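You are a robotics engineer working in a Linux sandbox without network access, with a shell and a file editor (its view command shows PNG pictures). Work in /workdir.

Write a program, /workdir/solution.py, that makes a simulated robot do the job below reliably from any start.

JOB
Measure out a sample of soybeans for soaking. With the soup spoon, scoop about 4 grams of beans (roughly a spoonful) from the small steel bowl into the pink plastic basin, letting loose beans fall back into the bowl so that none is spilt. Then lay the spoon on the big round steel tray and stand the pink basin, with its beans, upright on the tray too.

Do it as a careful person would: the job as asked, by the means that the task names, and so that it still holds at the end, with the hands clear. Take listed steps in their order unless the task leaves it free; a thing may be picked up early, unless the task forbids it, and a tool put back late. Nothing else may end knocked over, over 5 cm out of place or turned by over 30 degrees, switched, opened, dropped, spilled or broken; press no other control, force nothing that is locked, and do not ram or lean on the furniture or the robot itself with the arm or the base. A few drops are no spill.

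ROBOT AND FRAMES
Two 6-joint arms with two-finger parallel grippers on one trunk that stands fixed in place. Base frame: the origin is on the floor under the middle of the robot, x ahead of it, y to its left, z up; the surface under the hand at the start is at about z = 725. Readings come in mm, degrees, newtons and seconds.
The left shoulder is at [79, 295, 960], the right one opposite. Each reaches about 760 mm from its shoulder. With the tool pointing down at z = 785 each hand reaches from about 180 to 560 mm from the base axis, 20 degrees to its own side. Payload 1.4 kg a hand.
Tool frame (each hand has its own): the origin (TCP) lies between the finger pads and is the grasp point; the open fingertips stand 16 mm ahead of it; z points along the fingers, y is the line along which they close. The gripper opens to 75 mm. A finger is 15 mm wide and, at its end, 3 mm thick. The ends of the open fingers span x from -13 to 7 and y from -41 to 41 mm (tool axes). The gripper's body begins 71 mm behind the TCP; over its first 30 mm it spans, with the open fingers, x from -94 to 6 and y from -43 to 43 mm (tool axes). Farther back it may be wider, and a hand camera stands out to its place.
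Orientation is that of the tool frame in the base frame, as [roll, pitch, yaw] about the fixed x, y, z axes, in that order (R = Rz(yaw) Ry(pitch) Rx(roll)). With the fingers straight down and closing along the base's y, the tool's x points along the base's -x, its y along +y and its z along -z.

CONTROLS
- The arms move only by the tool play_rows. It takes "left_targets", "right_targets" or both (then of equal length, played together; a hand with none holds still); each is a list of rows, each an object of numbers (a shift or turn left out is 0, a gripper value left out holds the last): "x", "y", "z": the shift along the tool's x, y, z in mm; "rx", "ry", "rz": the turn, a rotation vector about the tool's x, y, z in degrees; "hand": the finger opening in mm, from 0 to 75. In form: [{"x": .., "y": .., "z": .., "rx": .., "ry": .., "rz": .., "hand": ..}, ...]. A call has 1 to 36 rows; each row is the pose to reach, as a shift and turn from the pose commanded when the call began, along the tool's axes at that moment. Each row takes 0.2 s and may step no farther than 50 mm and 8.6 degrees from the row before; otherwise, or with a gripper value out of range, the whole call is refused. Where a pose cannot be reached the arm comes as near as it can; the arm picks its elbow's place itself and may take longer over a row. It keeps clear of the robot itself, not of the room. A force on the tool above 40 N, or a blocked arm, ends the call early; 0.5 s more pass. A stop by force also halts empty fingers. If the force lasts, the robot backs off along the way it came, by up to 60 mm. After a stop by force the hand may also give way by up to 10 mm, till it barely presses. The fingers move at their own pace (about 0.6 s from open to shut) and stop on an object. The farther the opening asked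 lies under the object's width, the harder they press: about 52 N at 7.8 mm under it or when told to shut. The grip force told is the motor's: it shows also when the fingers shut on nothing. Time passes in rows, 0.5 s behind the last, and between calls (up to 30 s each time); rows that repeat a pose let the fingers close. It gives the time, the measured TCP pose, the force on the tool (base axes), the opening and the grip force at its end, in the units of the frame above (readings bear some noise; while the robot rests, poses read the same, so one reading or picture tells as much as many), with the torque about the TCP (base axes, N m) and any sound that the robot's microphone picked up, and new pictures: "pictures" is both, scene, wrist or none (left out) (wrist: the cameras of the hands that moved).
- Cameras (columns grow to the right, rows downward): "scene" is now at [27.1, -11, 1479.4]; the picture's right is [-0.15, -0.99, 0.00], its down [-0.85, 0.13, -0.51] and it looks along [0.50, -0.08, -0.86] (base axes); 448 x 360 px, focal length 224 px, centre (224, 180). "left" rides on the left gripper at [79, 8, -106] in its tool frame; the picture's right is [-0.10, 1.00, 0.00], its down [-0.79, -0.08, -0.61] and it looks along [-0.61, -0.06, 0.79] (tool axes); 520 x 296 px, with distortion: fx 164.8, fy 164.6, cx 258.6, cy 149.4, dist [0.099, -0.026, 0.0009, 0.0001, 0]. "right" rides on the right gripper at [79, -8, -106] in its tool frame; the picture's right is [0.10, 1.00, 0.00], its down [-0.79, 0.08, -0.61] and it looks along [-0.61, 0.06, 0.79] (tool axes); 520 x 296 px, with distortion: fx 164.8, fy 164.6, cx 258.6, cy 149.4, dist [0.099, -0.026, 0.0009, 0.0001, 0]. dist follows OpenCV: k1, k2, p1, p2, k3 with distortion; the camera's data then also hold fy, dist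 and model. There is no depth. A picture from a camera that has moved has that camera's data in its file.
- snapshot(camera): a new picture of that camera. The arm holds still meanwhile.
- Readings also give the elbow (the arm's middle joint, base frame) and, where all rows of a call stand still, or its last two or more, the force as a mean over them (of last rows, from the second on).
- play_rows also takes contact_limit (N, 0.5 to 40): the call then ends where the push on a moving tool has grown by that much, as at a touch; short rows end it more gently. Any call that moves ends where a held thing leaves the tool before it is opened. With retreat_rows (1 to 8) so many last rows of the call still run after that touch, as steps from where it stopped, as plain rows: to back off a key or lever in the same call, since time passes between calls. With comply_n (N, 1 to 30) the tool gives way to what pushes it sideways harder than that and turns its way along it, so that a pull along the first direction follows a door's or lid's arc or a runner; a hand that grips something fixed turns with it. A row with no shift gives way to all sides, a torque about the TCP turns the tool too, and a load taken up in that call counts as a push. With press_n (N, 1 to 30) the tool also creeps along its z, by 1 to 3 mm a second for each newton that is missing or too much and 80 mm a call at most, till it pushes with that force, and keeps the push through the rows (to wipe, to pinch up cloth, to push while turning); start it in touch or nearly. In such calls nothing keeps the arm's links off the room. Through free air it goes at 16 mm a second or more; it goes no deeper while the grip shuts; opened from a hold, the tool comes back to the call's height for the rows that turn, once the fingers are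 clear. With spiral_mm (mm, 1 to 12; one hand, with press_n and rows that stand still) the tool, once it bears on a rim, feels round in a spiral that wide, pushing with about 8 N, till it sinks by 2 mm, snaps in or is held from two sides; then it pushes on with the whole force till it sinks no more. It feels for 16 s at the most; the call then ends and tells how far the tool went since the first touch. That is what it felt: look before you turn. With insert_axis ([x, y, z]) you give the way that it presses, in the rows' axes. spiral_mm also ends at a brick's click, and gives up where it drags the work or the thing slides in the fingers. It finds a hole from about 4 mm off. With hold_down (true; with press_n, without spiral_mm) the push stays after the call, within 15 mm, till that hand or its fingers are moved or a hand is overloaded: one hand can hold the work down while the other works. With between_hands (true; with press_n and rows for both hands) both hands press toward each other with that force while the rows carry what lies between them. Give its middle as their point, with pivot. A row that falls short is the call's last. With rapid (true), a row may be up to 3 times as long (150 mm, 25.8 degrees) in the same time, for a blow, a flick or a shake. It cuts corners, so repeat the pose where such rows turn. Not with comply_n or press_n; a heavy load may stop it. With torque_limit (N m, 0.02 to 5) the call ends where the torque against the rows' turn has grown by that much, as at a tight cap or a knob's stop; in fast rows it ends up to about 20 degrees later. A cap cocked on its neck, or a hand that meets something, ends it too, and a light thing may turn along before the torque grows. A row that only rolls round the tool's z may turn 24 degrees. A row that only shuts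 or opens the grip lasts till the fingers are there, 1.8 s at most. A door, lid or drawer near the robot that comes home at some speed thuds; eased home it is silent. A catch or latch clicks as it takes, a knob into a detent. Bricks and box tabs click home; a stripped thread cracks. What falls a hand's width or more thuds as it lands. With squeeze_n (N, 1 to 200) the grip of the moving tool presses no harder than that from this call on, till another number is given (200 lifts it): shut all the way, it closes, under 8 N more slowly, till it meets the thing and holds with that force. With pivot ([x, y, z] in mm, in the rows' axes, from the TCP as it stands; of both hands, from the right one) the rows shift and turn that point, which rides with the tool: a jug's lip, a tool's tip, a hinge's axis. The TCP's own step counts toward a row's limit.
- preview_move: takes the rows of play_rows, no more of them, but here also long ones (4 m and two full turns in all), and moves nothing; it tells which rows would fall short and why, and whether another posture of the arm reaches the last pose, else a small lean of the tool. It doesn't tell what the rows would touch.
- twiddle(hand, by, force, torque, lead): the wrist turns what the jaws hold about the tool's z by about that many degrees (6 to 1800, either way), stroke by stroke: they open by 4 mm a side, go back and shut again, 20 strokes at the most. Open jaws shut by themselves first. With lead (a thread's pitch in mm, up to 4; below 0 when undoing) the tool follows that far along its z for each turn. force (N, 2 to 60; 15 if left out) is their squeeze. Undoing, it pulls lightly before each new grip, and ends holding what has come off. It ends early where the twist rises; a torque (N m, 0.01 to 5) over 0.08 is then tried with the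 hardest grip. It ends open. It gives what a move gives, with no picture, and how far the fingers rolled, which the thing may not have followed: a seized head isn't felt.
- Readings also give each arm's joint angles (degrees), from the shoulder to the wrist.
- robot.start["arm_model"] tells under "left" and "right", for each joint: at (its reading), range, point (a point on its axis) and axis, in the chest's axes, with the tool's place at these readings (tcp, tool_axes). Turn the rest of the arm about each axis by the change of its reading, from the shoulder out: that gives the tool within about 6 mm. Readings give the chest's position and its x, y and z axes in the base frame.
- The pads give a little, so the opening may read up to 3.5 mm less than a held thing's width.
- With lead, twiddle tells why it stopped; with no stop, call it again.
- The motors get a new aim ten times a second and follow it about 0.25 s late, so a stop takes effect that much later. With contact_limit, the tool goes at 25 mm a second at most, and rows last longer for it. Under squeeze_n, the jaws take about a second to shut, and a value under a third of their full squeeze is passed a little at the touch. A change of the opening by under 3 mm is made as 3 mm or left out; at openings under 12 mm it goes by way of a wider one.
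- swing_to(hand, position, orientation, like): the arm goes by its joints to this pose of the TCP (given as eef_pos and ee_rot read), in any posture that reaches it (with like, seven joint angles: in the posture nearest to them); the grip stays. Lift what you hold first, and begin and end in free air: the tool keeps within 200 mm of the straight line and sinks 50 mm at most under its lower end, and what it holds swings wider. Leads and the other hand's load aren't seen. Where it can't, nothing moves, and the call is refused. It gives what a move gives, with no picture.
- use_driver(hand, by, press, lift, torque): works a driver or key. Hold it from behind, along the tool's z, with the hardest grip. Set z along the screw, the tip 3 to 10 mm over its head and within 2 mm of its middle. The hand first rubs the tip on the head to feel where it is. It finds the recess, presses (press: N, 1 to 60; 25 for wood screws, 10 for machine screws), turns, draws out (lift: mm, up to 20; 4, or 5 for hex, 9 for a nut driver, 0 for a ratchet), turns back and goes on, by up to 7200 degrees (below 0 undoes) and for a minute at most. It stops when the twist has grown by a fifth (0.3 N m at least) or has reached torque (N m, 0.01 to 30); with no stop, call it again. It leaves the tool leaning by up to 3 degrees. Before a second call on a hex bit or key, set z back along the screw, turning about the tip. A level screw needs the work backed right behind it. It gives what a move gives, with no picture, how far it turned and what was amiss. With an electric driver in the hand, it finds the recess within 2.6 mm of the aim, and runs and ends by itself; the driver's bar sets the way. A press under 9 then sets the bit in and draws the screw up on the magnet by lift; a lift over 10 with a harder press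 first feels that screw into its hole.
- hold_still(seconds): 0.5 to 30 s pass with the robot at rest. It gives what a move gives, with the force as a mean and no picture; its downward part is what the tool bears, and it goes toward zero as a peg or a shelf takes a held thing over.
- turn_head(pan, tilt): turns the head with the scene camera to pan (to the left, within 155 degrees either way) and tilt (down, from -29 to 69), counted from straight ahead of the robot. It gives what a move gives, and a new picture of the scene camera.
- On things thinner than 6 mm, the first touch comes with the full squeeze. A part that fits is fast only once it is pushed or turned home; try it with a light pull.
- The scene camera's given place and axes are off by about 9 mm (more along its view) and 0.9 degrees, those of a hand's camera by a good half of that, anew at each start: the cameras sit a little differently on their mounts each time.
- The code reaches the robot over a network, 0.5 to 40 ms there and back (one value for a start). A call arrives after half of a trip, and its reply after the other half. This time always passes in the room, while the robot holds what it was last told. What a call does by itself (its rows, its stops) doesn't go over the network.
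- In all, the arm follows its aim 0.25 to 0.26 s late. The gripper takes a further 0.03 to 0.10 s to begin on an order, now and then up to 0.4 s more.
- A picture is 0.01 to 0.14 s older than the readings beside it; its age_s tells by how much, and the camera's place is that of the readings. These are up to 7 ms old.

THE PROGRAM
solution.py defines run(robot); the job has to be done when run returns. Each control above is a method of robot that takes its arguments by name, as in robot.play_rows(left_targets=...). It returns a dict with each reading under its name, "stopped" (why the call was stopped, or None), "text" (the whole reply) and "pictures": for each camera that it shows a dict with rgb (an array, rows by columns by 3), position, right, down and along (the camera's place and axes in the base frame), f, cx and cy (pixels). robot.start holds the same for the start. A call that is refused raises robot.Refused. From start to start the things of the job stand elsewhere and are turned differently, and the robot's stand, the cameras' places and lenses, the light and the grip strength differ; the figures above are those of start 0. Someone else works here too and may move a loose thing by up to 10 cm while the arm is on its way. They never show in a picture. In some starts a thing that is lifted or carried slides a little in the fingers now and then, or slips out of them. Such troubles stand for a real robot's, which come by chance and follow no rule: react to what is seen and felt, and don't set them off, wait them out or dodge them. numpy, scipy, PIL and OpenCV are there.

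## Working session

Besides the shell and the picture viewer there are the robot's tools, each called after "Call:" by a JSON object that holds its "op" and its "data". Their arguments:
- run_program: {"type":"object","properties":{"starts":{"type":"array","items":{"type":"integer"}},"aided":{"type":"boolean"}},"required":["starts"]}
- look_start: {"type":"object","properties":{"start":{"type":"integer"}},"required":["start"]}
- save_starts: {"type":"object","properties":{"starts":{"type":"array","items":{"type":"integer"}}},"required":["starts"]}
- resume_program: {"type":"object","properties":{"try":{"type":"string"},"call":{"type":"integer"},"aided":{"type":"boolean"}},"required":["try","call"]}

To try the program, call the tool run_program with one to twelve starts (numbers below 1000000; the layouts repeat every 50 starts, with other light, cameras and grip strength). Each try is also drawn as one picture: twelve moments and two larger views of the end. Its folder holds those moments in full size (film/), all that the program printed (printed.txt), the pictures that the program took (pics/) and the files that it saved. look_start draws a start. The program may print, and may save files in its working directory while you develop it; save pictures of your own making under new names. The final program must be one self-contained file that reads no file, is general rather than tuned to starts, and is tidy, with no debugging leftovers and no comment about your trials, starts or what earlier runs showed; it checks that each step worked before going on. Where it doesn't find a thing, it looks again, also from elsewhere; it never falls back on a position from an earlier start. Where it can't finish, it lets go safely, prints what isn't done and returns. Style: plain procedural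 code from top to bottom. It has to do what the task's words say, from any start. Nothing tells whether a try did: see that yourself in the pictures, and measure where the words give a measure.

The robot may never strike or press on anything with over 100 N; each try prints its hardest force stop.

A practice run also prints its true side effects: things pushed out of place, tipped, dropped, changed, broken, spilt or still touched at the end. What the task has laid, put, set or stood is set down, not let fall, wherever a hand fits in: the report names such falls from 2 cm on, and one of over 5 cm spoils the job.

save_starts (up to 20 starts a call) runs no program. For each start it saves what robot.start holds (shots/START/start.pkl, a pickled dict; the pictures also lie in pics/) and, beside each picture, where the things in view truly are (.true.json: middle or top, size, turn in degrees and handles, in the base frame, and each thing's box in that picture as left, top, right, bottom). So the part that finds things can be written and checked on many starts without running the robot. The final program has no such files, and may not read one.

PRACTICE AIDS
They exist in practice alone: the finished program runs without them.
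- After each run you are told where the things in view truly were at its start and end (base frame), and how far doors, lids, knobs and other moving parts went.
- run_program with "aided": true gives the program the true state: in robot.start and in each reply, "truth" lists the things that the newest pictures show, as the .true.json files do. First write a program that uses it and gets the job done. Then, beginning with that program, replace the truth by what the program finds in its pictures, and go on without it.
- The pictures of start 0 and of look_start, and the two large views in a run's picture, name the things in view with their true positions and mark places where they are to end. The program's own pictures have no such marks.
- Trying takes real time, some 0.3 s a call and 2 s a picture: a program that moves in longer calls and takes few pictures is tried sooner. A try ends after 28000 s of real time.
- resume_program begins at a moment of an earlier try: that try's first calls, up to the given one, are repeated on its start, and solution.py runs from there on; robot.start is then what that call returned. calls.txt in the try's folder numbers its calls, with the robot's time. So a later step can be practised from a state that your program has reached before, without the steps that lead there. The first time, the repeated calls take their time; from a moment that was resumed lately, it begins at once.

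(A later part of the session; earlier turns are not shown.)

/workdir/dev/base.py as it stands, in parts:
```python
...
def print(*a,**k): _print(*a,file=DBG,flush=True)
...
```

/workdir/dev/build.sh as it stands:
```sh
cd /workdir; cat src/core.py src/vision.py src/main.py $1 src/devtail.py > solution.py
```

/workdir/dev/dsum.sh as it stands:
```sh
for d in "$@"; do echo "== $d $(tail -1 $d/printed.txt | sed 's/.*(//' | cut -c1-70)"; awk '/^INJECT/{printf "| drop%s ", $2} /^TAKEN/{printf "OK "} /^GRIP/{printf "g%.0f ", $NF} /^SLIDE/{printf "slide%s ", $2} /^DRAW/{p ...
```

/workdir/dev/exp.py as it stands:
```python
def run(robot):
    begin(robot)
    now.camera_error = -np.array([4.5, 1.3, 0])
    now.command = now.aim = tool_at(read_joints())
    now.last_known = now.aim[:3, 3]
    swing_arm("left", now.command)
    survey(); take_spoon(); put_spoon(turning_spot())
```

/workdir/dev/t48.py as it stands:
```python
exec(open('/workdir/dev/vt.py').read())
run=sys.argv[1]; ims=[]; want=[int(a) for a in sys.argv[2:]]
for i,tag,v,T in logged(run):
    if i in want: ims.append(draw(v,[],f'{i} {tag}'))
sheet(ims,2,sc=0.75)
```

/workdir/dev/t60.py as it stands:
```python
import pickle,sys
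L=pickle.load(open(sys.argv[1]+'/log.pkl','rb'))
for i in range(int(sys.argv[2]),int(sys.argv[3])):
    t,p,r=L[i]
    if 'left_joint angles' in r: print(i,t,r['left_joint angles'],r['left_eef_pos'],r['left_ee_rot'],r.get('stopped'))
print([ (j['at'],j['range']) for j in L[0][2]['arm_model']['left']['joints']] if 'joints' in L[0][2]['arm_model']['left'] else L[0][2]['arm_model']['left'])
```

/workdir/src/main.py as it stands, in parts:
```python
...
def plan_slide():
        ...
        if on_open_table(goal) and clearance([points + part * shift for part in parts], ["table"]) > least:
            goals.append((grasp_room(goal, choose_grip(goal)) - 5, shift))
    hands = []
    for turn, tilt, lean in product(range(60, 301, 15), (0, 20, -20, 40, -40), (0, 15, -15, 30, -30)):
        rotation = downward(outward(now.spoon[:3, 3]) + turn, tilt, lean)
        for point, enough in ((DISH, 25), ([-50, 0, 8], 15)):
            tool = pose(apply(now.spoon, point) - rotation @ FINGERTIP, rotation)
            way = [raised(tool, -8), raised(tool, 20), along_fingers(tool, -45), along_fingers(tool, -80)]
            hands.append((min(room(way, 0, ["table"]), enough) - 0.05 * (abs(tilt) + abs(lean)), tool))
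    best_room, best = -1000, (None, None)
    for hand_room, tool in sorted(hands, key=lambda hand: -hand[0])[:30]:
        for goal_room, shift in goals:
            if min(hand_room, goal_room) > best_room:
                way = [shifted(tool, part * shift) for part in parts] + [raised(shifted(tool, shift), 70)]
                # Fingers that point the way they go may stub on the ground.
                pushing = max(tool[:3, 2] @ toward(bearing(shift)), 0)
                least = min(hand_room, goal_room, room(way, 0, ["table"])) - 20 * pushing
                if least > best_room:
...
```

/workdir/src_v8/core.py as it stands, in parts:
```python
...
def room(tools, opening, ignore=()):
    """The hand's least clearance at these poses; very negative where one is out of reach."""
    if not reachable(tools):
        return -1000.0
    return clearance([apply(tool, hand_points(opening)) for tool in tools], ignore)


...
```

```bash
cd /workdir && sh dev/dsum.sh runs/049_* runs/050_*; grep -E "^SLIDE" runs/049_*/dbg.txt runs/050_*/dbg.txt | cut -c1-120
```

```text
== runs/049_start701 
g-21 slide11.5 g-18 slide12.5 g-18 slide12.5 g-19 slide12.3 g-20 slide11.1 g-24 slide20.7 g-21 slide10.4 g-19 slide11.8 g-19 slide11.9 g-27 slide11.4 g-10 slide14.2 g-26 slide9.5 g-24 slide7.3 g-27 slide8.8 g-26 slide10.4 g-3 slide25.0 g21 relay g46 
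== runs/050_start727 
g-8 slide22.1 g-1 slide21.6 g-2 slide21.1 g10 relay g47 
runs/049_start701/dbg.txt:SLIDE 11.5 [-58.   15.5   0. ] [-50.  -0.   8.]
runs/049_start701/dbg.txt:SLIDE 12.5 [-58.   15.5   0. ] [-50.  -0.   8.]
runs/049_start701/dbg.txt:SLIDE 12.5 [-58.   15.5   0. ] [-50.   0.   8.]
runs/049_start701/dbg.txt:SLIDE 12.3 [-58.   15.5   0. ] [-50.   0.   8.]
runs/049_start701/dbg.txt:SLIDE 11.1 [-58.   15.5   0. ] [-50.   0.   8.]
runs/049_start701/dbg.txt:SLIDE 20.7 [-50.   86.6   0. ] [41.5  0.   0. ]
runs/049_start701/dbg.txt:SLIDE 10.4 [-58.   15.5   0. ] [-50.  -0.   8.]
runs/049_start701/dbg.txt:SLIDE 11.8 [-58.   15.5   0. ] [-50.   0.   8.]
runs/049_start701/dbg.txt:SLIDE 11.9 [-58.   15.5   0. ] [-50.   0.   8.]
runs/049_start701/dbg.txt:SLIDE 11.4 [-60.   0.   0.] [41.5  0.   0. ]
runs/049_start701/dbg.txt:SLIDE 14.2 [-52.  30.   0.] [-50.  -0.   8.]
runs/049_start701/dbg.txt:SLIDE 9.5 [-58.   15.5   0. ] [41.5  0.   0. ]
runs/049_start701/dbg.txt:SLIDE 7.3 [-52.  30.   0.] [41.5  0.   0. ]
runs/049_start701/dbg.txt:SLIDE 8.8 [-58.   15.5   0. ] [41.5  0.   0. ]
runs/049_start701/dbg.txt:SLIDE 10.4 [-52.  30.   0.] [41.5  0.   0. ]
runs/049_start701/dbg.txt:SLIDE 25.0 [ 0. 60.  0.] [41.5 -0.   0. ]
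runs/050_start727/dbg.txt:SLIDE 22.1 [-70.7  70.7   0. ] [41.5  0.   0. ]
runs/050_start727/dbg.txt:SLIDE 21.6 [-70.7  70.7   0. ] [41.5  0.   0. ]
runs/050_start727/dbg.txt:SLIDE 21.1 [-70.7  70.7   0. ] [41.5 -0.   0. ]
```

```bash
cd /workdir && cat dev/t50.py; python3 -W ignore dev/t50.py runs/050_start727 | head -30; grep -E "snapshot (hover|slide)|confirm|   spoon|^SLIDE" runs/050_start727/dbg.txt | cut -c1-70 | head -40
```

```text
import pickle,sys,numpy as np
from scipy.spatial.transform import Rotation as R
L=pickle.load(open(sys.argv[1]+'/log.pkl','rb')); last=None
for i,(tag,_,r) in enumerate(L):
    if not int(sys.argv[2])<=i<=int(sys.argv[3]): continue
    for t in r.get('truth',[]):
        if t['name']=='soup spoon' and (t['centre'],t['yaw'],t['tilt'])!=last: last=(t['centre'],t['yaw'],t['tilt']); print(i,tag,last,t['foot_top_z'],r.get('left_eef_pos'),r.get('left_grip_width'),r.get('left_gripper_force'))
   spoon [491.  207.  725.  118.4] 0.39
[7] snapshot hover t=None p=None F=None w=None
   spoon [476.3 217.  721.  121.2] 0.62
SLIDE 22.1 [-70.7  70.7   0. ] [41.5  0.   0. ]
[9] snapshot slide t=None p=None F=None w=None
   spoon [456.8 240.7 724.4 121.3] 0.43
[19] snapshot hover t=None p=None F=None w=None
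   spoon None 0.35
   confirm [399.5 303.3 723.8 116.9] 0.06 1.00
   spoon None 0.35
   spoon None 0.35
   spoon [489.9 211.7 725.  119. ] 0.52
[26] snapshot hover t=None p=None F=None w=None
   spoon [476.9 217.6 723.3 120.3] 0.66
SLIDE 21.6 [-70.7  70.7   0. ] [41.5  0.   0. ]
[28] snapshot slide t=None p=None F=None w=None
   spoon [454.8 240.6 725.2 121.5] 0.36
[38] snapshot hover t=None p=None F=None w=None
   spoon None 0.35
   confirm [392.8 299.3 724.  116.4] 0.07 1.00
   spoon None 0.35
   spoon None 0.35
   spoon None 0.35
   spoon None 0.35
   spoon None 0.35
   spoon [485.4 200.3 725.  119.2] 0.54
[48] snapshot hover t=None p=None F=None w=None
   spoon [478.7 219.  727.4 119.6] 0.49
SLIDE 21.1 [-70.7  70.7   0. ] [41.5 -0.   0. ]
[50] snapshot slide t=None p=None F=None w=None
   spoon [474.7 210.6 719.4 115.7] 0.60
[61] snapshot hover t=None p=None F=None w=None
   spoon [410.2 279.5 725.8 122.9] 0.66
[63] snapshot hover t=None p=None F=None w=None
   spoon [410.6 287.2 723.2 123.4] 0.57
   confirm [417.1 281.4 720.  123.7] 0.57 1.00
[83] snapshot hover t=None p=None F=None w=None
   spoon [ 390.1  334.2  730.  -120.8] 0.69
[85] snapshot hover t=None p=None F=None w=None
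   spoon [ 389.6  336.2  729.1 -120.3] 0.71Traceback (most recent call last):
  File "/workdir/dev/t50.py", line 5, in <module>
    if not int(sys.argv[2])<=i<=int(sys.argv[3]): continue
               ~~~~~~~~^^^
IndexError: list index out of range
```

```bash
cd /workdir && python3 -W ignore dev/t50.py runs/050_start727 0 70 | cut -c1-110; awk '/^\[7\]/{p=1} /^\[19\]/{p=0} p' runs/050_start727/dbg.txt | cut -c1-110;  python3 -W ignore dev/t60.py runs/050_start727 5 18 | head -12 | cut -c1-120; python3 -W ignore dev/t48.py runs/050_start727 7 9 28 50
```

```text
0 start ([482.0, 208.0, 731.0], -149.0, 0) [725.0, 738.0] [477.9, 213.0, 853.5] 34.0 0.0
55 slide ([487.0, 207.0, 731.0], -150.0, 0) [725.0, 738.0] [458.3, 239.6, 734.0] 0.0 39.3
56 slide ([494.0, 206.0, 731.0], -150.0, 0) [725.0, 738.0] [465.2, 240.4, 732.8] 0.0 39.3
57 slide ([491.0, 208.0, 731.0], -146.0, 0) [725.0, 738.0] [458.9, 240.2, 734.2] 0.0 39.2
58 slide ([420.0, 277.0, 731.0], -146.0, 0) [725.0, 738.0] [384.9, 310.2, 733.1] 0.0 38.8
[7] snapshot hover t=None p=None F=None w=None
   round basin [553.8 286.8 720. ] 0.54 0.83 0.65
   spoon [476.3 217.  721.  121.2] 0.62
GRIP [-30.    0.   17.1] 0.0 -7.658052359604369
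SLIDE 22.1 [-70.7  70.7   0. ] [41.5  0.   0. ]
[8] play_rows slide t=38.4 p=[403.6, 295.7, 791.6] F=[-2.3, -2.0, 1.3] w=0.0
   want [404.1 294.7 794.8] off [-0.5  1.  -3.2]
[9] snapshot slide t=None p=None F=None w=None
   spoon [456.8 240.7 724.4 121.3] 0.43
[10] play_rows slide t=40.6 p=[407.6, 299.6, 767.1] F=[-2.8, -1.8, 3.0] w=0.0
   want [407.1 299.2 768.9] off [ 0.5  0.4 -1.8]
[11] play_rows slide t=41.9 p=[430.8, 279.5, 754.7] F=[-2.6, 0.9, 2.8] w=0.0
   want [430.5 280.1 755.6] off [ 0.3 -0.6 -0.9]
[12] play_rows slide t=43.2 p=[426.5, 279.8, 738.5] F=[-0.8, 0.9, 3.1] w=0.0
   want [430.5 280.1 741.6] off [-4.  -0.3 -3.1]
[13] play_rows slide t=44.1 p=[429.7, 279.4, 733.1] F=[-2.3, -0.2, 2.4] w=0.0
   want [430.5 280.1 734.6] off [-0.8 -0.7 -1.5]
[14] play_rows slide t=45.0 p=[430.3, 280.8, 731.6] F=[-7.9, 0.3, 9.9] w=0.0
   want [430.5 280.1 727.6] off [-0.2  0.7  4. ]
[15] play_rows slide t=45.7 p=[430.4, 279.7, 731.9] F=[-5.7, 2.5, 9.5] w=0.0
   want [430.5 280.1 728.6] off [-0.1 -0.4  3.3]
[16] play_rows slide t=48.2 p=[362.7, 349.7, 731.5] F=[1.0, -2.1, -3.2] w=0.0
   want [359.8 350.8 728.6] off [ 2.9 -1.1  2.9]
[17] play_rows slide t=49.5 p=[362.8, 352.8, 809.8] F=[0.7, 0.4, -2.7] w=0.0
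   want [359.8 350.8 808.6] off [3.  2.  1.2]
[18] play_rows hover t=56.5 p=[369.3, 340.1, 866.9] F=[-2.5, -0.8, 0.3] w=34.0
   want [368.8 339.8 866.2] off [0.5 0.3 0.7]
6 hover [6.7, 30.3, 0.0, 91.0, 46.0, 73.8, -53.2] [476.9, 238.6, 868.4] [179.3, 20.5, 118.1] None
8 slide [-7.2, 15.8, 0.0, 144.0, -11.7, 61.0, -60.3] [403.6, 295.7, 791.6] [160.9, 38.2, 111.7] None
10 slide [-7.9, 22.3, 0.0, 143.3, -16.8, 60.7, -61.3] [407.6, 299.6, 767.1] [161.3, 38.0, 111.8] None
11 slide [-3.6, 28.2, 0.0, 139.0, -20.5, 62.7, -57.3] [430.8, 279.5, 754.7] [161.0, 38.3, 111.3] None
12 slide [-3.7, 31.6, 0.0, 139.9, -24.6, 62.7, -57.1] [426.5, 279.8, 738.5] [161.4, 38.3, 111.7] None
13 slide [-3.5, 33.4, 0.0, 139.4, -26.5, 62.7, -56.7] [429.7, 279.4, 733.1] [161.0, 38.5, 111.8] None
14 slide [-4.0, 33.9, 0.0, 139.4, -27.1, 62.2, -56.9] [430.3, 280.8, 731.6] [160.9, 38.9, 111.6] None
15 slide [-3.8, 33.9, 0.0, 139.4, -27.1, 62.3, -56.8] [430.4, 279.7, 731.9] [160.9, 38.9, 111.6] None
16 slide [-21.5, 28.8, 0.0, 150.2, -24.2, 53.6, -75.4] [362.7, 349.7, 731.5] [159.3, 38.8, 110.3] None
17 slide [-21.8, 7.5, 0.0, 146.7, 1.6, 53.8, -75.6] [362.8, 352.8, 809.8] [160.4, 38.6, 111.3] None
{'at': [5.61, 6.47, 0.0, 102.09, 71.51, 90.28, 5.05], 'range': [[-148.0, 173.0], [-88.0, 118.0], [0.0, 0.0], [2.0, 175.0
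```

View /workdir/dev/m0.png

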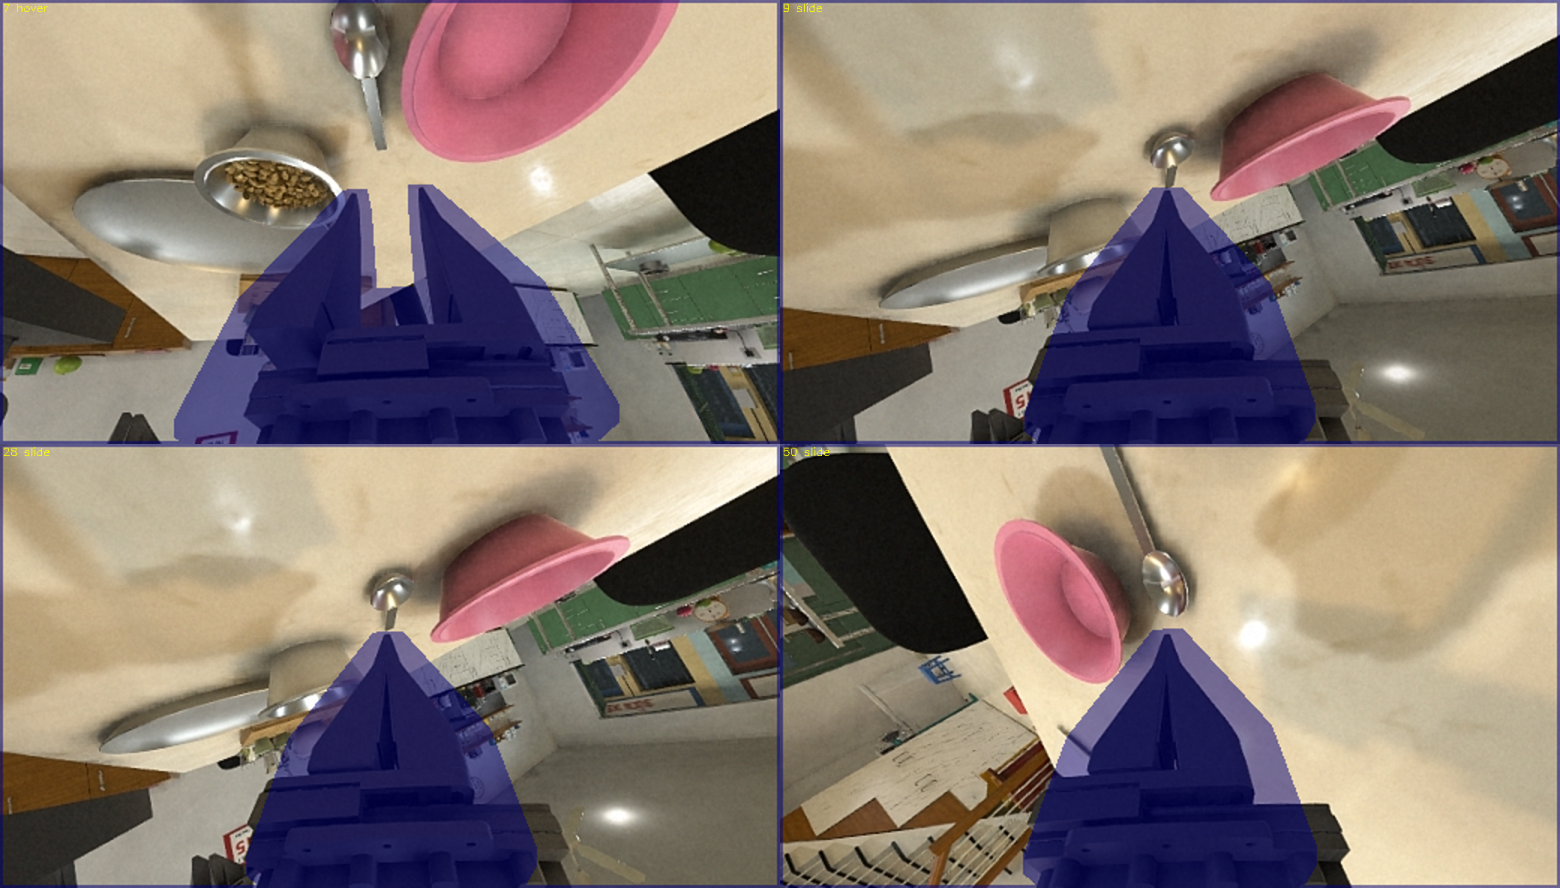

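```bash
cd /workdir && python3 -W ignore dev/t50.py runs/049_start701 0 200 | cut -c1-110; grep -E "snapshot (slide)" -A2 runs/049_start701/dbg.txt | grep -E "snapshot|confirm|spoon \[" | cut -c1-50 | paste - - | head -16; python3 -W ignore dev/t48.py runs/049_start701 $(grep -E "snapshot (slide|hover)" runs/049_start701/dbg.txt | head -6 | awk -F'[][]' '{printf "%s ", $2}')
```

```text
0 start ([420.0, 269.0, 731.0], 166.0, 0) [725.0, 738.0] [374.8, 273.8, 855.9] 33.9 0.1
82 slide ([420.0, 269.0, 731.0], 167.0, 0) [725.0, 738.0] [392.1, 207.6, 730.3] 0.0 39.8
130 slide ([425.0, 269.0, 731.0], 172.0, 0) [725.0, 738.0] [408.6, 225.2, 734.5] 0.0 39.9
168 slide ([427.0, 268.0, 732.0], 172.0, 2) [724.0, 739.0] [417.3, 314.4, 748.9] 0.0 39.9
169 slide ([427.0, 268.0, 731.0], 172.0, 0) [725.0, 738.0] [418.1, 314.9, 749.6] 0.0 39.7
170 slide ([425.0, 268.0, 731.0], 173.0, 0) [725.0, 738.0] [359.3, 331.6, 743.9] 0.0 40.3
183 slide ([426.0, 268.0, 731.0], 173.0, 0) [725.0, 738.0] [426.8, 309.0, 738.9] 0.0 40.6
184 slide ([430.0, 265.0, 731.0], 173.0, 0) [725.0, 738.0] [430.0, 307.6, 738.1] 0.0 40.4
186 slide ([382.0, 296.0, 731.0], 173.0, 0) [725.0, 738.0] [382.0, 337.7, 739.7] 0.0 39.6
196 slide ([382.0, 292.0, 731.0], 173.0, 0) [725.0, 738.0] [382.6, 324.6, 745.7] 0.0 40.1
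197 slide ([381.0, 290.0, 731.0], 173.0, 0) [725.0, 738.0] [383.6, 324.6, 742.3] 0.0 40.3
198 slide ([382.0, 290.0, 731.0], 173.0, 0) [725.0, 738.0] [383.8, 324.3, 742.0] 0.0 39.7
200 slide ([387.0, 345.0, 731.0], 173.0, 0) [725.0, 738.0] [388.5, 380.5, 742.6] 0.0 40.1
[9] snapshot slide t=None p=None F=None w=None	   spoon [409.6 275.5 712.4  68.7] 0.40
[25] snapshot slide t=None p=None F=None w=None	[41] snapshot slide t=None p=None F=None w=None
[57] snapshot slide t=None p=None F=None w=None	[73] snapshot slide t=None p=None F=None w=None
   spoon [389.4 256.8 728.7 -90.7] 0.44	[77] snapshot slide t=None p=None F=None w=None
   confirm [386.6 253.7 722.6 -94.9] 0.41 1.00	[92] snapshot slide t=None p=None F=None w=None
[108] snapshot slide t=None p=None F=None w=None	[124] snapshot slide t=None p=None F=None w=None
[139] snapshot slide t=None p=None F=None w=None	   spoon [425.3 268.5 722.5  80.2] 0.65
[143] snapshot slide t=None p=None F=None w=None	[149] snapshot slide t=None p=None F=None w=None
   spoon [422.8 269.9 724.9  80.3] 0.62	[157] snapshot slide t=None p=None F=None w=None
   spoon [426.4 267.9 721.6  78.4] 0.58	[165] snapshot slide t=None p=None F=None w=None
   spoon [411.6 273.5 730.4  78.5] 0.59	[179] snapshot slide t=None p=None F=None w=None
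   spoon [418.5 269.8 719.5  74.1] 0.59	[193] snapshot slide t=None p=None F=None w=None
```

View /workdir/dev/m0.png

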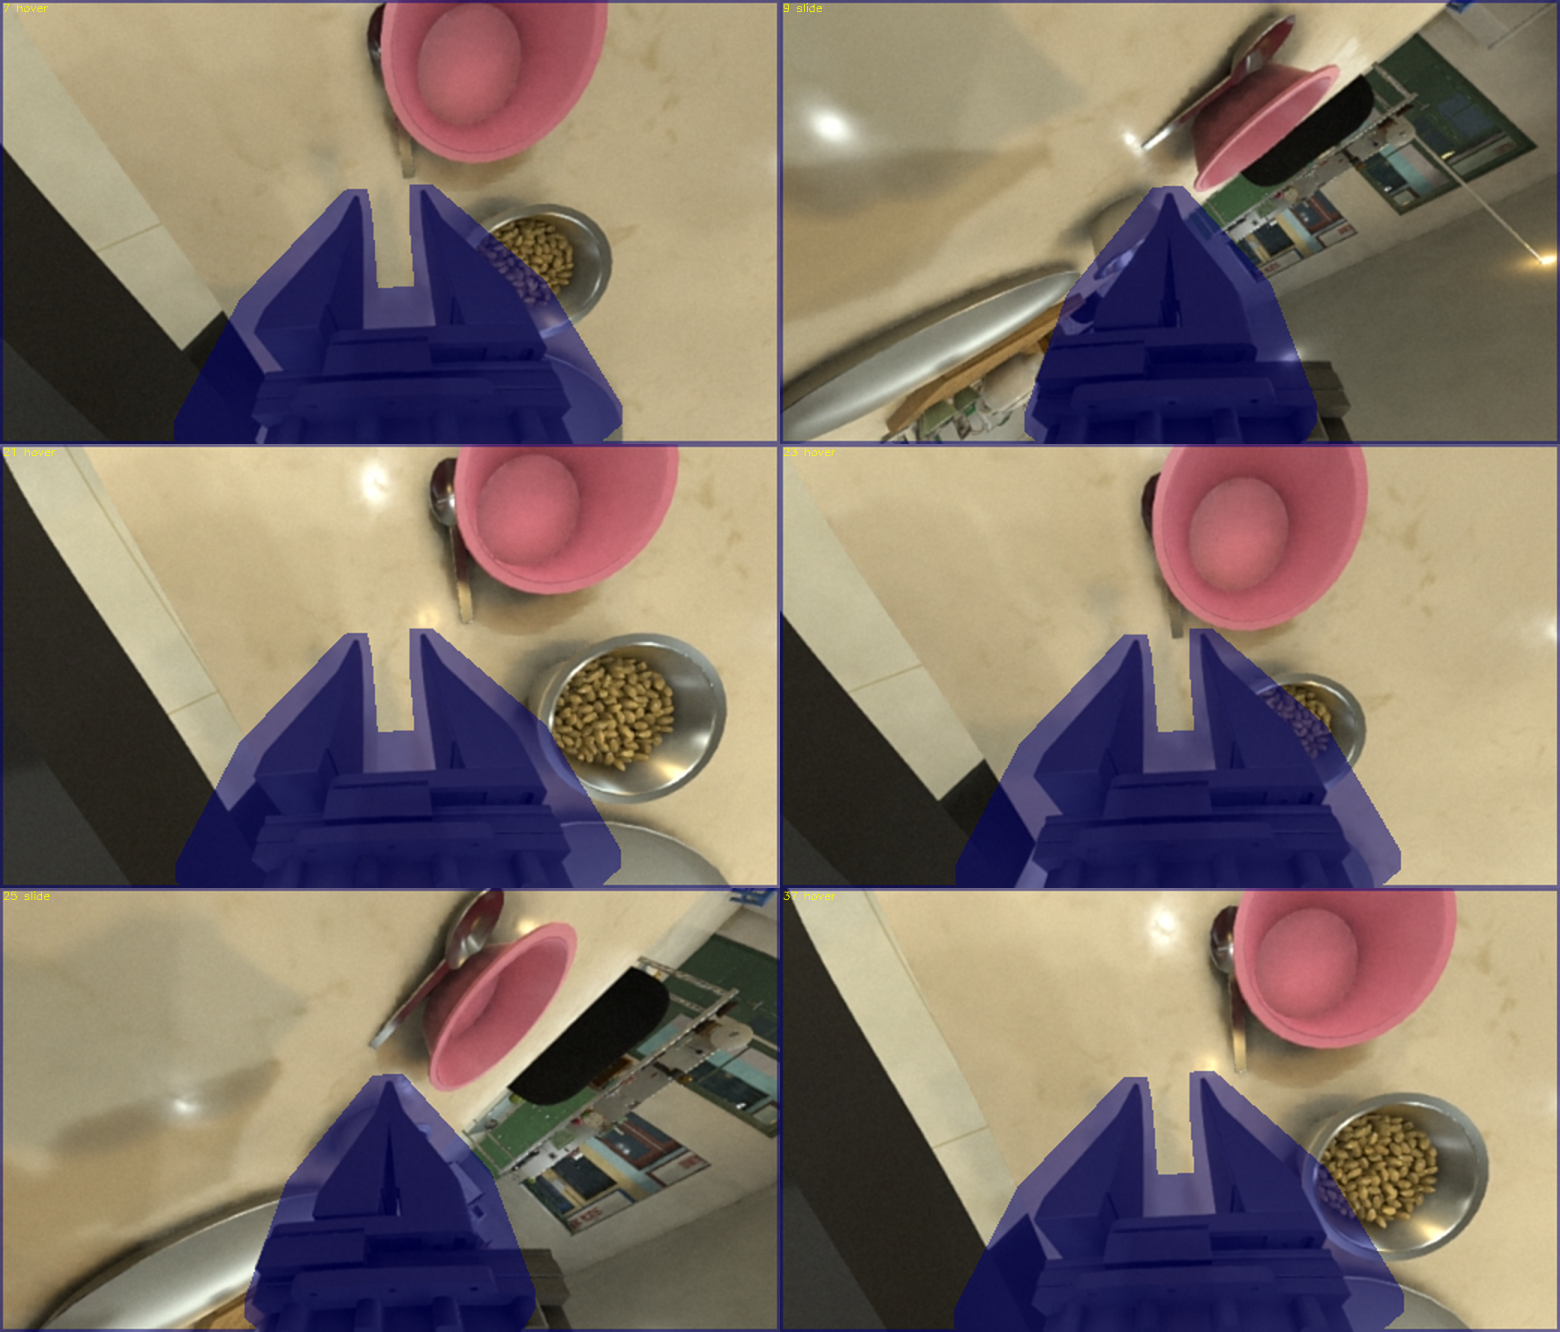

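```bash
cd /workdir && python3 - <<'EOF'
s=open('src/main.py').read()
old='''            hands.append((min(room(way, 0, ["table"]), enough) - 0.05 * (abs(tilt) + abs(lean)), tool))
'''
new='''            # Tilted backward, the hand's camera sees the spoon at a flat angle and places it poorly.
            awkward = 0.05 * (abs(tilt) + abs(lean)) + 0.25 * max(-tilt, 0)
            hands.append((min(room(way, 0, ["table"]), enough) - awkward, tool))
'''
assert old in s
s=s.replace(old,new)
open('src/main.py','w').write(s)
EOF
sh dev/build.sh dev/exp.py
```

```text
(no output)
```

Call:
{"op": "resume_program", "data": {"try": "048_start701", "call": 94, "aided": true}}

```text
start 701: the program ran to its end; ended at 322 s after 107 calls; force stops 0; side effects: none; picture: runs/051_start701/film.png
truly, at the start (base frame, mm): soup spoon middle [280.0, 233.0, 731.0], turned 42.0 degrees; steel bowl middle [465.0, 87.0, 755.0], turned -178.0 degrees; plastic basin middle [481.0, 276.0, 751.0], turned -53.0 degrees; round tray middle [360.0, -178.0, 735.0], turned 90.0 degrees
truly, at the end (base frame, mm): soup spoon middle [340.0, 296.0, 731.0], turned 150.0 degrees; steel bowl middle [465.0, 87.0, 755.0], turned -178.0 degrees; plastic basin middle [489.0, 269.0, 751.0], turned -50.0 degrees; round tray middle [360.0, -178.0, 735.0], turned 90.0 degrees; tea cup middle [401.0, -619.0, 781.0], turned 90.0 degrees; tea tray middle [515.0, -550.0, 742.0], turned 87.0 degrees; tea cup middle [472.0, -698.0, 781.0], turned 90.0 degrees; teapot middle [569.0, -663.0, 818.0], turned -120.0 degrees
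```

Call:
{"op": "resume_program", "data": {"try": "048_start727", "call": 20, "aided": true}}

```text
start 727: the program ran to its end; ended at 111 s after 59 calls; force stops 0; side effects: none; picture: runs/052_start727/film.png
truly, at the start (base frame, mm): soup spoon middle [296.0, 353.0, 731.0], turned -153.0 degrees; steel bowl middle [420.0, 100.0, 755.0], turned 90.0 degrees; plastic basin middle [548.0, 281.0, 751.0], turned 25.0 degrees; round tray middle [360.0, -128.0, 735.0], turned 90.0 degrees
truly, at the end (base frame, mm): soup spoon middle [395.0, 306.0, 731.0], turned -13.0 degrees; steel bowl middle [420.0, 100.0, 755.0], turned 90.0 degrees; plastic basin middle [557.0, 281.0, 751.0], turned 27.0 degrees; round tray middle [360.0, -128.0, 735.0], turned 90.0 degrees; tea cup middle [402.0, -569.0, 781.0], turned 90.0 degrees; tea cup middle [408.0, -645.0, 781.0], turned 90.0 degrees; tea cup middle [473.0, -648.0, 781.0], turned 90.0 degrees; tea tray middle [515.0, -500.0, 742.0], turned 87.0 degrees; teapot lid middle [568.0, -616.0, 888.0], turned -120.0 degrees; teapot middle [570.0, -613.0, 818.0], turned -120.0 degrees
```

Call:
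{"op": "resume_program", "data": {"try": "048_start727", "call": 238, "aided": true}}

```text
start 727: the program ran to its end; ended at 481 s after 59 calls; force stops 0; side effects: none; picture: runs/053_start727/film.png
truly, at the start (base frame, mm): soup spoon middle [296.0, 353.0, 731.0], turned -153.0 degrees; steel bowl middle [420.0, 100.0, 755.0], turned 90.0 degrees; plastic basin middle [548.0, 281.0, 751.0], turned 25.0 degrees; round tray middle [360.0, -128.0, 735.0], turned 90.0 degrees
truly, at the end (base frame, mm): soup spoon middle [396.0, 333.0, 731.0], turned -12.0 degrees; steel bowl middle [420.0, 100.0, 755.0], turned 90.0 degrees; plastic basin middle [557.0, 281.0, 751.0], turned 24.0 degrees; round tray middle [360.0, -128.0, 735.0], turned 90.0 degrees; tea cup middle [402.0, -569.0, 781.0], turned 90.0 degrees; tea cup middle [408.0, -645.0, 781.0], turned 90.0 degrees; tea cup middle [473.0, -648.0, 781.0], turned 90.0 degrees; tea tray middle [515.0, -500.0, 742.0], turned 87.0 degrees; teapot lid middle [568.0, -616.0, 888.0], turned -120.0 degrees; teapot middle [570.0, -613.0, 818.0], turned -120.0 degrees
```

```bash
cd /workdir && sh dev/dsum.sh runs/05[1-3]_*; grep -E "^SLIDE" runs/05[1-3]_*/dbg.txt | cut -c1-120
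```

```text
== runs/051_start701 
g-33 slide12.7 g-17 slide13.3 g-15 slide13.5 g-10 slide14.2 g24 
== runs/052_start727 
g-7 slide22.1 g11 relay g51 
== runs/053_start727 
g-28 slide9.7 g12 relay g60 
runs/051_start701/dbg.txt:SLIDE 12.7 [-58.   15.5   0. ] [-50.   0.   8.]
runs/051_start701/dbg.txt:SLIDE 13.3 [-58.   15.5   0. ] [-50.   0.   8.]
runs/051_start701/dbg.txt:SLIDE 13.5 [-52.  30.   0.] [-50.   0.   8.]
runs/051_start701/dbg.txt:SLIDE 14.2 [-52.  30.   0.] [-50.  -0.   8.]
runs/052_start727/dbg.txt:SLIDE 22.1 [-70.7  70.7   0. ] [41.5  0.   0. ]
runs/053_start727/dbg.txt:SLIDE 9.7 [-70.  121.2   0. ] [41.5  0.   0. ]
```

```bash
cd /workdir && cp -r src src_v9 && cat dev/final.py && python3 dev/final.py /tmp/final.py && wc /tmp/final.py && grep -n -E "dbg|tag\(|debug|truth|open\(|pickle|print" /tmp/final.py; python3 -m pyflakes /tmp/final.py 2>&1 | head; python3 - <<'EOF'
import ast,re
src=open('/tmp/final.py').read(); t=ast.parse(src)
names=[n.name for n in t.body if isinstance(n,(ast.FunctionDef,ast.ClassDef))]
for n in t.body:
    if isinstance(n,ast.Assign):
        for x in ast.walk(n.targets[0]):
            if isinstance(x,ast.Name): names.append(x.id)
print('unused:',[n for n in names if len(re.findall(r'\b'+n+r'\b',src))<2])
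for f in t.body:
    if isinstance(f,ast.FunctionDef):
        st={x.id for x in ast.walk(f) if isinstance(x,ast.Name) and isinstance(x.ctx,ast.Store)}|{a.arg for a in f.args.args}
        ld={x.id for x in ast.walk(f) if isinstance(x,ast.Name) and isinstance(x.ctx,ast.Load)}
        if st-ld-{'_'}: print(f.name, st-ld-{'_'})
EOF
```

```text
import re,sys
text=''.join(open(f'/workdir/src/{n}.py').read().rstrip('\n')+'\n\n\n' for n in('core','vision','main'))
lines=[l for l in text.split('\n') if not re.match(r'\s*(dbg|tag)\(',l)]
text=re.sub(r'\n{4,}','\n\n\n','\n'.join(lines)).rstrip('\n')+'\n'
compile(text,'solution','exec')
assert not re.search(r'\b(dbg|tag|debug|truth|open)\(|now\.debug|truth',text)
for i,l in enumerate(text.split('\n'),1):
    if len(l)>120: print('long',i,len(l),l.strip()[:60])
open(sys.argv[1],'w').write(text)
 1432  8372 64031 /tmp/final.py
1403:            print(f"While letting go: {reason}.")
1429:        print(f"Not done: {', '.join(what for what, _ in steps)} ({reason}).")
1432:    print(f"{verdict}: the basin holds about {now.count * BEAN_MASS:.1f} g and stands on the tray with the spoon.")
python3.13: No module named pyflakes
unused: []
```

```bash
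cd /workdir && cp /tmp/final.py solution.py && cp /tmp/final.py dev/solution_v9_clean.py && md5sum solution.py
```

```text
8aa03dde4b4d92f004fb4e17ef780f9d  solution.py
```

Call:
{"op": "run_program", "data": {"starts": [2002,2003,2006,2010,2011,2014,2016,2028,2030,2038,2042,2047]}}

```text
start 2002: the program ran to its end; ended at 231 s after 121 calls; force stops 0; side effects: none; picture: runs/054_start2002/film.png
truly, at the start (base frame, mm): soup spoon middle [325.0, 180.0, 731.0], turned 107.0 degrees; steel bowl middle [470.0, 100.0, 755.0], turned 90.0 degrees; plastic basin middle [443.0, 355.0, 751.0], turned 41.0 degrees; round tray middle [410.0, -128.0, 735.0], turned 90.0 degrees
truly, at the end (base frame, mm): soup spoon middle [449.0, -103.0, 735.0], turned 103.0 degrees; steel bowl middle [470.0, 100.0, 755.0], turned 90.0 degrees; plastic basin middle [378.0, -197.0, 755.0], turned -19.0 degrees; round tray middle [410.0, -128.0, 735.0], turned 90.0 degrees; tea cup middle [452.0, -569.0, 781.0], turned 90.0 degrees; tea cup middle [458.0, -645.0, 781.0], turned 90.0 degrees; tea cup middle [523.0, -648.0, 781.0], turned 90.0 degrees; tea tray middle [565.0, -500.0, 742.0], turned 87.0 degrees; teapot lid middle [618.0, -616.0, 888.0], turned -120.0 degrees
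Done: the basin holds about 4.3 g and stands on the tray with the spoon.

start 2003: the program ran to its end; ended at 228 s after 117 calls; force stops 0; side effects: none; picture: runs/054_start2003/film.png
truly, at the start (base frame, mm): soup spoon middle [304.0, 124.0, 731.0], turned -172.0 degrees; steel bowl middle [500.0, 57.0, 755.0], turned -179.0 degrees; plastic basin middle [578.0, 238.0, 751.0], turned 6.0 degrees; round tray middle [410.0, -228.0, 735.0], turned 90.0 degrees
truly, at the end (base frame, mm): soup spoon middle [443.0, -204.0, 735.0], turned 96.0 degrees; steel bowl middle [500.0, 57.0, 755.0], turned -179.0 degrees; plastic basin middle [347.0, -278.0, 755.0], turned -42.0 degrees; round tray middle [410.0, -228.0, 735.0], turned 90.0 degrees; tea cup middle [451.0, -669.0, 781.0], turned 90.0 degrees; tea cup middle [458.0, -745.0, 781.0], turned 90.0 degrees; tea tray middle [565.0, -600.0, 742.0], turned 87.0 degrees
Done: the basin holds about 3.8 g and stands on the tray with the spoon.

start 2006: the program ran to its end; ended at 416 s after 202 calls; force stops 0; side effects: none; picture: runs/054_start2006/film.png
truly, at the start (base frame, mm): soup spoon middle [392.0, 126.0, 731.0], turned -85.0 degrees; steel bowl middle [520.0, 0.0, 755.0], turned 90.0 degrees; plastic basin middle [557.0, 275.0, 751.0], turned 164.0 degrees; round tray middle [460.0, -228.0, 735.0], turned 90.0 degrees
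truly, at the end (base frame, mm): soup spoon middle [512.0, -193.0, 735.0], turned 101.0 degrees; steel bowl middle [520.0, 0.0, 755.0], turned 90.0 degrees; plastic basin middle [393.0, -268.0, 755.0], turned 115.0 degrees; round tray middle [460.0, -227.0, 735.0], turned 90.0 degrees; tea cup middle [502.0, -669.0, 781.0], turned 90.0 degrees
Done: the basin holds about 4.3 g and stands on the tray with the spoon.

start 2010: the program ran to its end; ended at 318 s after 168 calls; force stops 0; side effects: none; picture: runs/054_start2010/film.png
truly, at the start (base frame, mm): soup spoon middle [448.0, 219.0, 731.0], turned 55.0 degrees; steel bowl middle [520.0, 0.0, 755.0], turned 90.0 degrees; plastic basin middle [629.0, 197.0, 751.0], turned -137.0 degrees; round tray middle [460.0, -228.0, 735.0], turned 90.0 degrees
truly, at the end (base frame, mm): soup spoon middle [492.0, -176.0, 735.0], turned 101.0 degrees; steel bowl middle [520.0, 0.0, 755.0], turned 90.0 degrees; plastic basin middle [394.0, -264.0, 755.0], turned 179.0 degrees; round tray middle [460.0, -227.0, 735.0], turned 90.0 degrees; tea cup middle [501.0, -669.0, 781.0], turned 90.0 degrees
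Done: the basin holds about 4.3 g and stands on the tray with the spoon.

start 2011: the program ran to its end; ended at 314 s after 167 calls; force stops 0; side effects: none; picture: runs/054_start2011/film.png
truly, at the start (base frame, mm): soup spoon middle [364.0, 95.0, 731.0], turned -65.0 degrees; steel bowl middle [520.0, 79.0, 755.0], turned -85.0 degrees; plastic basin middle [604.0, 297.0, 751.0], turned 12.0 degrees; round tray middle [460.0, -178.0, 735.0], turned 90.0 degrees
truly, at the end (base frame, mm): soup spoon middle [507.0, -148.0, 735.0], turned 103.0 degrees; steel bowl middle [520.0, 79.0, 755.0], turned -85.0 degrees; plastic basin middle [423.0, -243.0, 755.0], turned -36.0 degrees; round tray middle [460.0, -178.0, 735.0], turned 90.0 degrees; tea cup middle [502.0, -619.0, 781.0], turned 90.0 degrees; tea cup middle [508.0, -695.0, 781.0], turned 90.0 degrees
Done: the basin holds about 3.8 g and stands on the tray with the spoon.

start 2014: the program ran to its end; ended at 212 s after 118 calls; force stops 0; side effects: none; picture: runs/054_start2014/film.png
truly, at the start (base frame, mm): soup spoon middle [340.0, 294.0, 731.0], turned -21.0 degrees; steel bowl middle [420.0, 0.0, 755.0], turned 90.0 degrees; plastic basin middle [515.0, 163.0, 751.0], turned 167.0 degrees; round tray middle [360.0, -228.0, 735.0], turned 90.0 degrees
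truly, at the end (base frame, mm): soup spoon middle [410.0, -191.0, 735.0], turned 94.0 degrees; steel bowl middle [420.0, 0.0, 755.0], turned 90.0 degrees; plastic basin middle [297.0, -278.0, 755.0], turned 105.0 degrees; round tray middle [360.0, -228.0, 735.0], turned 90.0 degrees; tea cup middle [401.0, -669.0, 781.0], turned 90.0 degrees; tea tray middle [515.0, -600.0, 742.0], turned 87.0 degrees; tea cup middle [408.0, -745.0, 781.0], turned 90.0 degrees; tea cup middle [472.0, -748.0, 781.0], turned 90.0 degrees
Done: the basin holds about 3.8 g and stands on the tray with the spoon.

start 2016: the program ran to its end; ended at 226 s after 120 calls; force stops 0; side effects: none; picture: runs/054_start2016/film.png
truly, at the start (base frame, mm): soup spoon middle [363.0, 106.0, 731.0], turned 17.0 degrees; steel bowl middle [570.0, 91.0, 755.0], turned 7.0 degrees; plastic basin middle [579.0, 267.0, 751.0], turned 177.0 degrees; round tray middle [460.0, -178.0, 735.0], turned 90.0 degrees
truly, at the end (base frame, mm): soup spoon middle [504.0, -159.0, 735.0], turned 102.0 degrees; steel bowl middle [570.0, 91.0, 755.0], turned 7.0 degrees; plastic basin middle [420.0, -246.0, 755.0], turned 131.0 degrees; round tray middle [460.0, -177.0, 735.0], turned 90.0 degrees; tea cup middle [502.0, -619.0, 781.0], turned 90.0 degrees; tea cup middle [508.0, -695.0, 781.0], turned 90.0 degrees
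Done: the basin holds about 3.8 g and stands on the tray with the spoon.

start 2028: the program ran to its end; ended at 265 s after 162 calls; force stops 2, the hardest at 40 N; side effects: none; picture: runs/054_start2028/film.png
truly, at the start (base frame, mm): soup spoon middle [259.0, 240.0, 731.0], turned 50.0 degrees; steel bowl middle [495.0, 21.0, 755.0], turned 177.0 degrees; plastic basin middle [462.0, 183.0, 751.0], turned 171.0 degrees; round tray middle [410.0, -228.0, 735.0], turned 90.0 degrees
truly, at the end (base frame, mm): soup spoon middle [445.0, -191.0, 735.0], turned 99.0 degrees; steel bowl middle [495.0, 21.0, 755.0], turned 177.0 degrees; plastic basin middle [382.0, -269.0, 755.0], turned 137.0 degrees; round tray middle [410.0, -227.0, 735.0], turned 90.0 degrees; tea cup middle [451.0, -669.0, 781.0], turned 90.0 degrees; tea cup middle [458.0, -745.0, 781.0], turned 90.0 degrees; tea tray middle [565.0, -600.0, 742.0], turned 87.0 degrees
Done: the basin holds about 3.8 g and stands on the tray with the spoon.

start 2030: the program ran to its end; ended at 461 s after 223 calls; force stops 0; side effects: none; picture: runs/054_start2030/film.png
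truly, at the start (base frame, mm): soup spoon middle [386.0, 129.0, 731.0], turned 92.0 degrees; steel bowl middle [614.0, 53.0, 755.0], turned -174.0 degrees; plastic basin middle [649.0, 216.0, 751.0], turned 4.0 degrees; round tray middle [460.0, -228.0, 735.0], turned 90.0 degrees
truly, at the end (base frame, mm): soup spoon middle [510.0, -188.0, 735.0], turned 100.0 degrees; steel bowl middle [614.0, 53.0, 755.0], turned -174.0 degrees; plastic basin middle [404.0, -262.0, 755.0], turned -36.0 degrees; round tray middle [460.0, -226.0, 735.0], turned 90.0 degrees; tea cup middle [501.0, -669.0, 781.0], turned 90.0 degrees
Done: the basin holds about 3.8 g and stands on the tray with the spoon.

start 2038: the program ran to its end; ended at 396 s after 195 calls; force stops 0; side effects: none; picture: runs/054_start2038/film.png
truly, at the start (base frame, mm): soup spoon middle [324.0, 277.0, 731.0], turned 62.0 degrees; steel bowl middle [470.0, 100.0, 755.0], turned 90.0 degrees; plastic basin middle [525.0, 280.0, 751.0], turned 78.0 degrees; round tray middle [410.0, -128.0, 735.0], turned 90.0 degrees
truly, at the end (base frame, mm): soup spoon middle [448.0, -95.0, 735.0], turned 106.0 degrees; steel bowl middle [470.0, 100.0, 755.0], turned 90.0 degrees; plastic basin middle [394.0, -193.0, 755.0], turned 36.0 degrees; round tray middle [410.0, -128.0, 735.0], turned 90.0 degrees; tea cup middle [451.0, -569.0, 781.0], turned 90.0 degrees; tea cup middle [458.0, -645.0, 781.0], turned 90.0 degrees; tea cup middle [522.0, -648.0, 781.0], turned 90.0 degrees; tea tray middle [565.0, -500.0, 742.0], turned 87.0 degrees; teapot lid middle [618.0, -616.0, 888.0], turned -120.0 degrees
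Done: the basin holds about 3.8 g and stands on the tray with the spoon.

start 2042: the program ran to its end; ended at 261 s after 125 calls; force stops 0; side effects: none; picture: runs/054_start2042/film.png
truly, at the start (base frame, mm): soup spoon middle [316.0, 173.0, 731.0], turned -86.0 degrees; steel bowl middle [470.0, 50.0, 755.0], turned 90.0 degrees; plastic basin middle [624.0, 184.0, 751.0], turned 178.0 degrees; round tray middle [410.0, -178.0, 735.0], turned 90.0 degrees
truly, at the end (base frame, mm): soup spoon middle [450.0, -145.0, 735.0], turned 101.0 degrees; steel bowl middle [470.0, 50.0, 755.0], turned 90.0 degrees; plastic basin middle [396.0, -247.0, 755.0], turned 140.0 degrees; round tray middle [410.0, -177.0, 735.0], turned 90.0 degrees; tea cup middle [452.0, -619.0, 781.0], turned 90.0 degrees; tea cup middle [458.0, -695.0, 781.0], turned 90.0 degrees; tea tray middle [565.0, -550.0, 742.0], turned 87.0 degrees; tea cup middle [523.0, -698.0, 781.0], turned 90.0 degrees
Done: the basin holds about 3.8 g and stands on the tray with the spoon.

start 2047: the program ran to its end; ended at 259 s after 137 calls; force stops 0; side effects: none; picture: runs/054_start2047/film.png
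truly, at the start (base frame, mm): soup spoon middle [383.0, 181.0, 731.0], turned -68.0 degrees; steel bowl middle [574.0, 29.0, 755.0], turned -165.0 degrees; plastic basin middle [572.0, 259.0, 751.0], turned 106.0 degrees; round tray middle [410.0, -228.0, 735.0], turned 90.0 degrees
truly, at the end (base frame, mm): soup spoon middle [465.0, -190.0, 735.0], turned 97.0 degrees; steel bowl middle [574.0, 29.0, 755.0], turned -165.0 degrees; plastic basin middle [358.0, -250.0, 755.0], turned 55.0 degrees; round tray middle [410.0, -227.0, 735.0], turned 90.0 degrees; tea cup middle [452.0, -669.0, 781.0], turned 90.0 degrees; tea cup middle [458.0, -745.0, 781.0], turned 90.0 degrees; tea tray middle [565.0, -600.0, 742.0], turned 87.0 degrees
Done: the basin holds about 3.8 g and stands on the tray with the spoon.
```

```bash
cd /workdir && cat dev/fin2.py; python3 -W ignore dev/fin2.py runs/054_*; ls runs/054_start2028; grep -v -E "play_rows$|snapshot$" runs/054_start2028/calls.txt | head; for d in runs/054_*; do echo $d $(grep -c . $d/calls.txt) $(ls $d/pics/*scene.png | wc -l); done
```

```text
# per run (clean build): crop of the last hand pictures around the pink basin
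import sys,glob,json,cv2,numpy as np
ims=[]
for run in sys.argv[1:]:
    fs=sorted(glob.glob(run+'/pics/*_left.png'))
    for f in fs[::-1][:1]:
        im=cv2.imread(f); lab=cv2.cvtColor(im.astype(np.float32)/255,cv2.COLOR_BGR2Lab)
        m=((lab[...,1]>18)&(lab[...,2]<lab[...,1])).astype(np.uint8)
        n,l,st,c=cv2.connectedComponentsWithStats(cv2.morphologyEx(m,cv2.MORPH_CLOSE,np.ones((7,7))))
        if n<2: crop=im
        else:
            k=1+np.argmax(st[1:,4]); x,y,w,h=st[k,:4]; cx,cy=x+w//2,y+h//2; r=int(max(w,h)*0.45)
            crop=cv2.getRectSubPix(im,(2*r,2*r),(float(cx),float(cy)))
        crop=cv2.resize(crop,(380,380),interpolation=cv2.INTER_CUBIC)
        p=open(run+'/printed.txt').read()
        import re
        g=re.search(r'about ([\d.]+) g',p)
        cv2.putText(crop,f"{run.split('start')[1]} {g.group(1) if g else '-'}g",(3,16),0,.6,(255,255,0),2); ims.append(crop)
ims+=[ims[0]*0]*(-len(ims)%4)
cv2.imwrite('dev/m0.png',np.vstack([np.hstack(ims[i:i+4]) for i in range(0,len(ims),4)]))
calls.txt
film
film.png
pics
printed.txt
solution.py
1 1.8 s swing_to
2 3.2 s swing_to
runs/054_start2002 121 4
runs/054_start2003 117 4
runs/054_start2006 202 4
runs/054_start2010 168 4
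runs/054_start2011 167 4
runs/054_start2014 118 4
runs/054_start2016 120 4
runs/054_start2028 162 8
runs/054_start2030 223 4
runs/054_start2038 195 4
runs/054_start2042 125 4
runs/054_start2047 137 4
```

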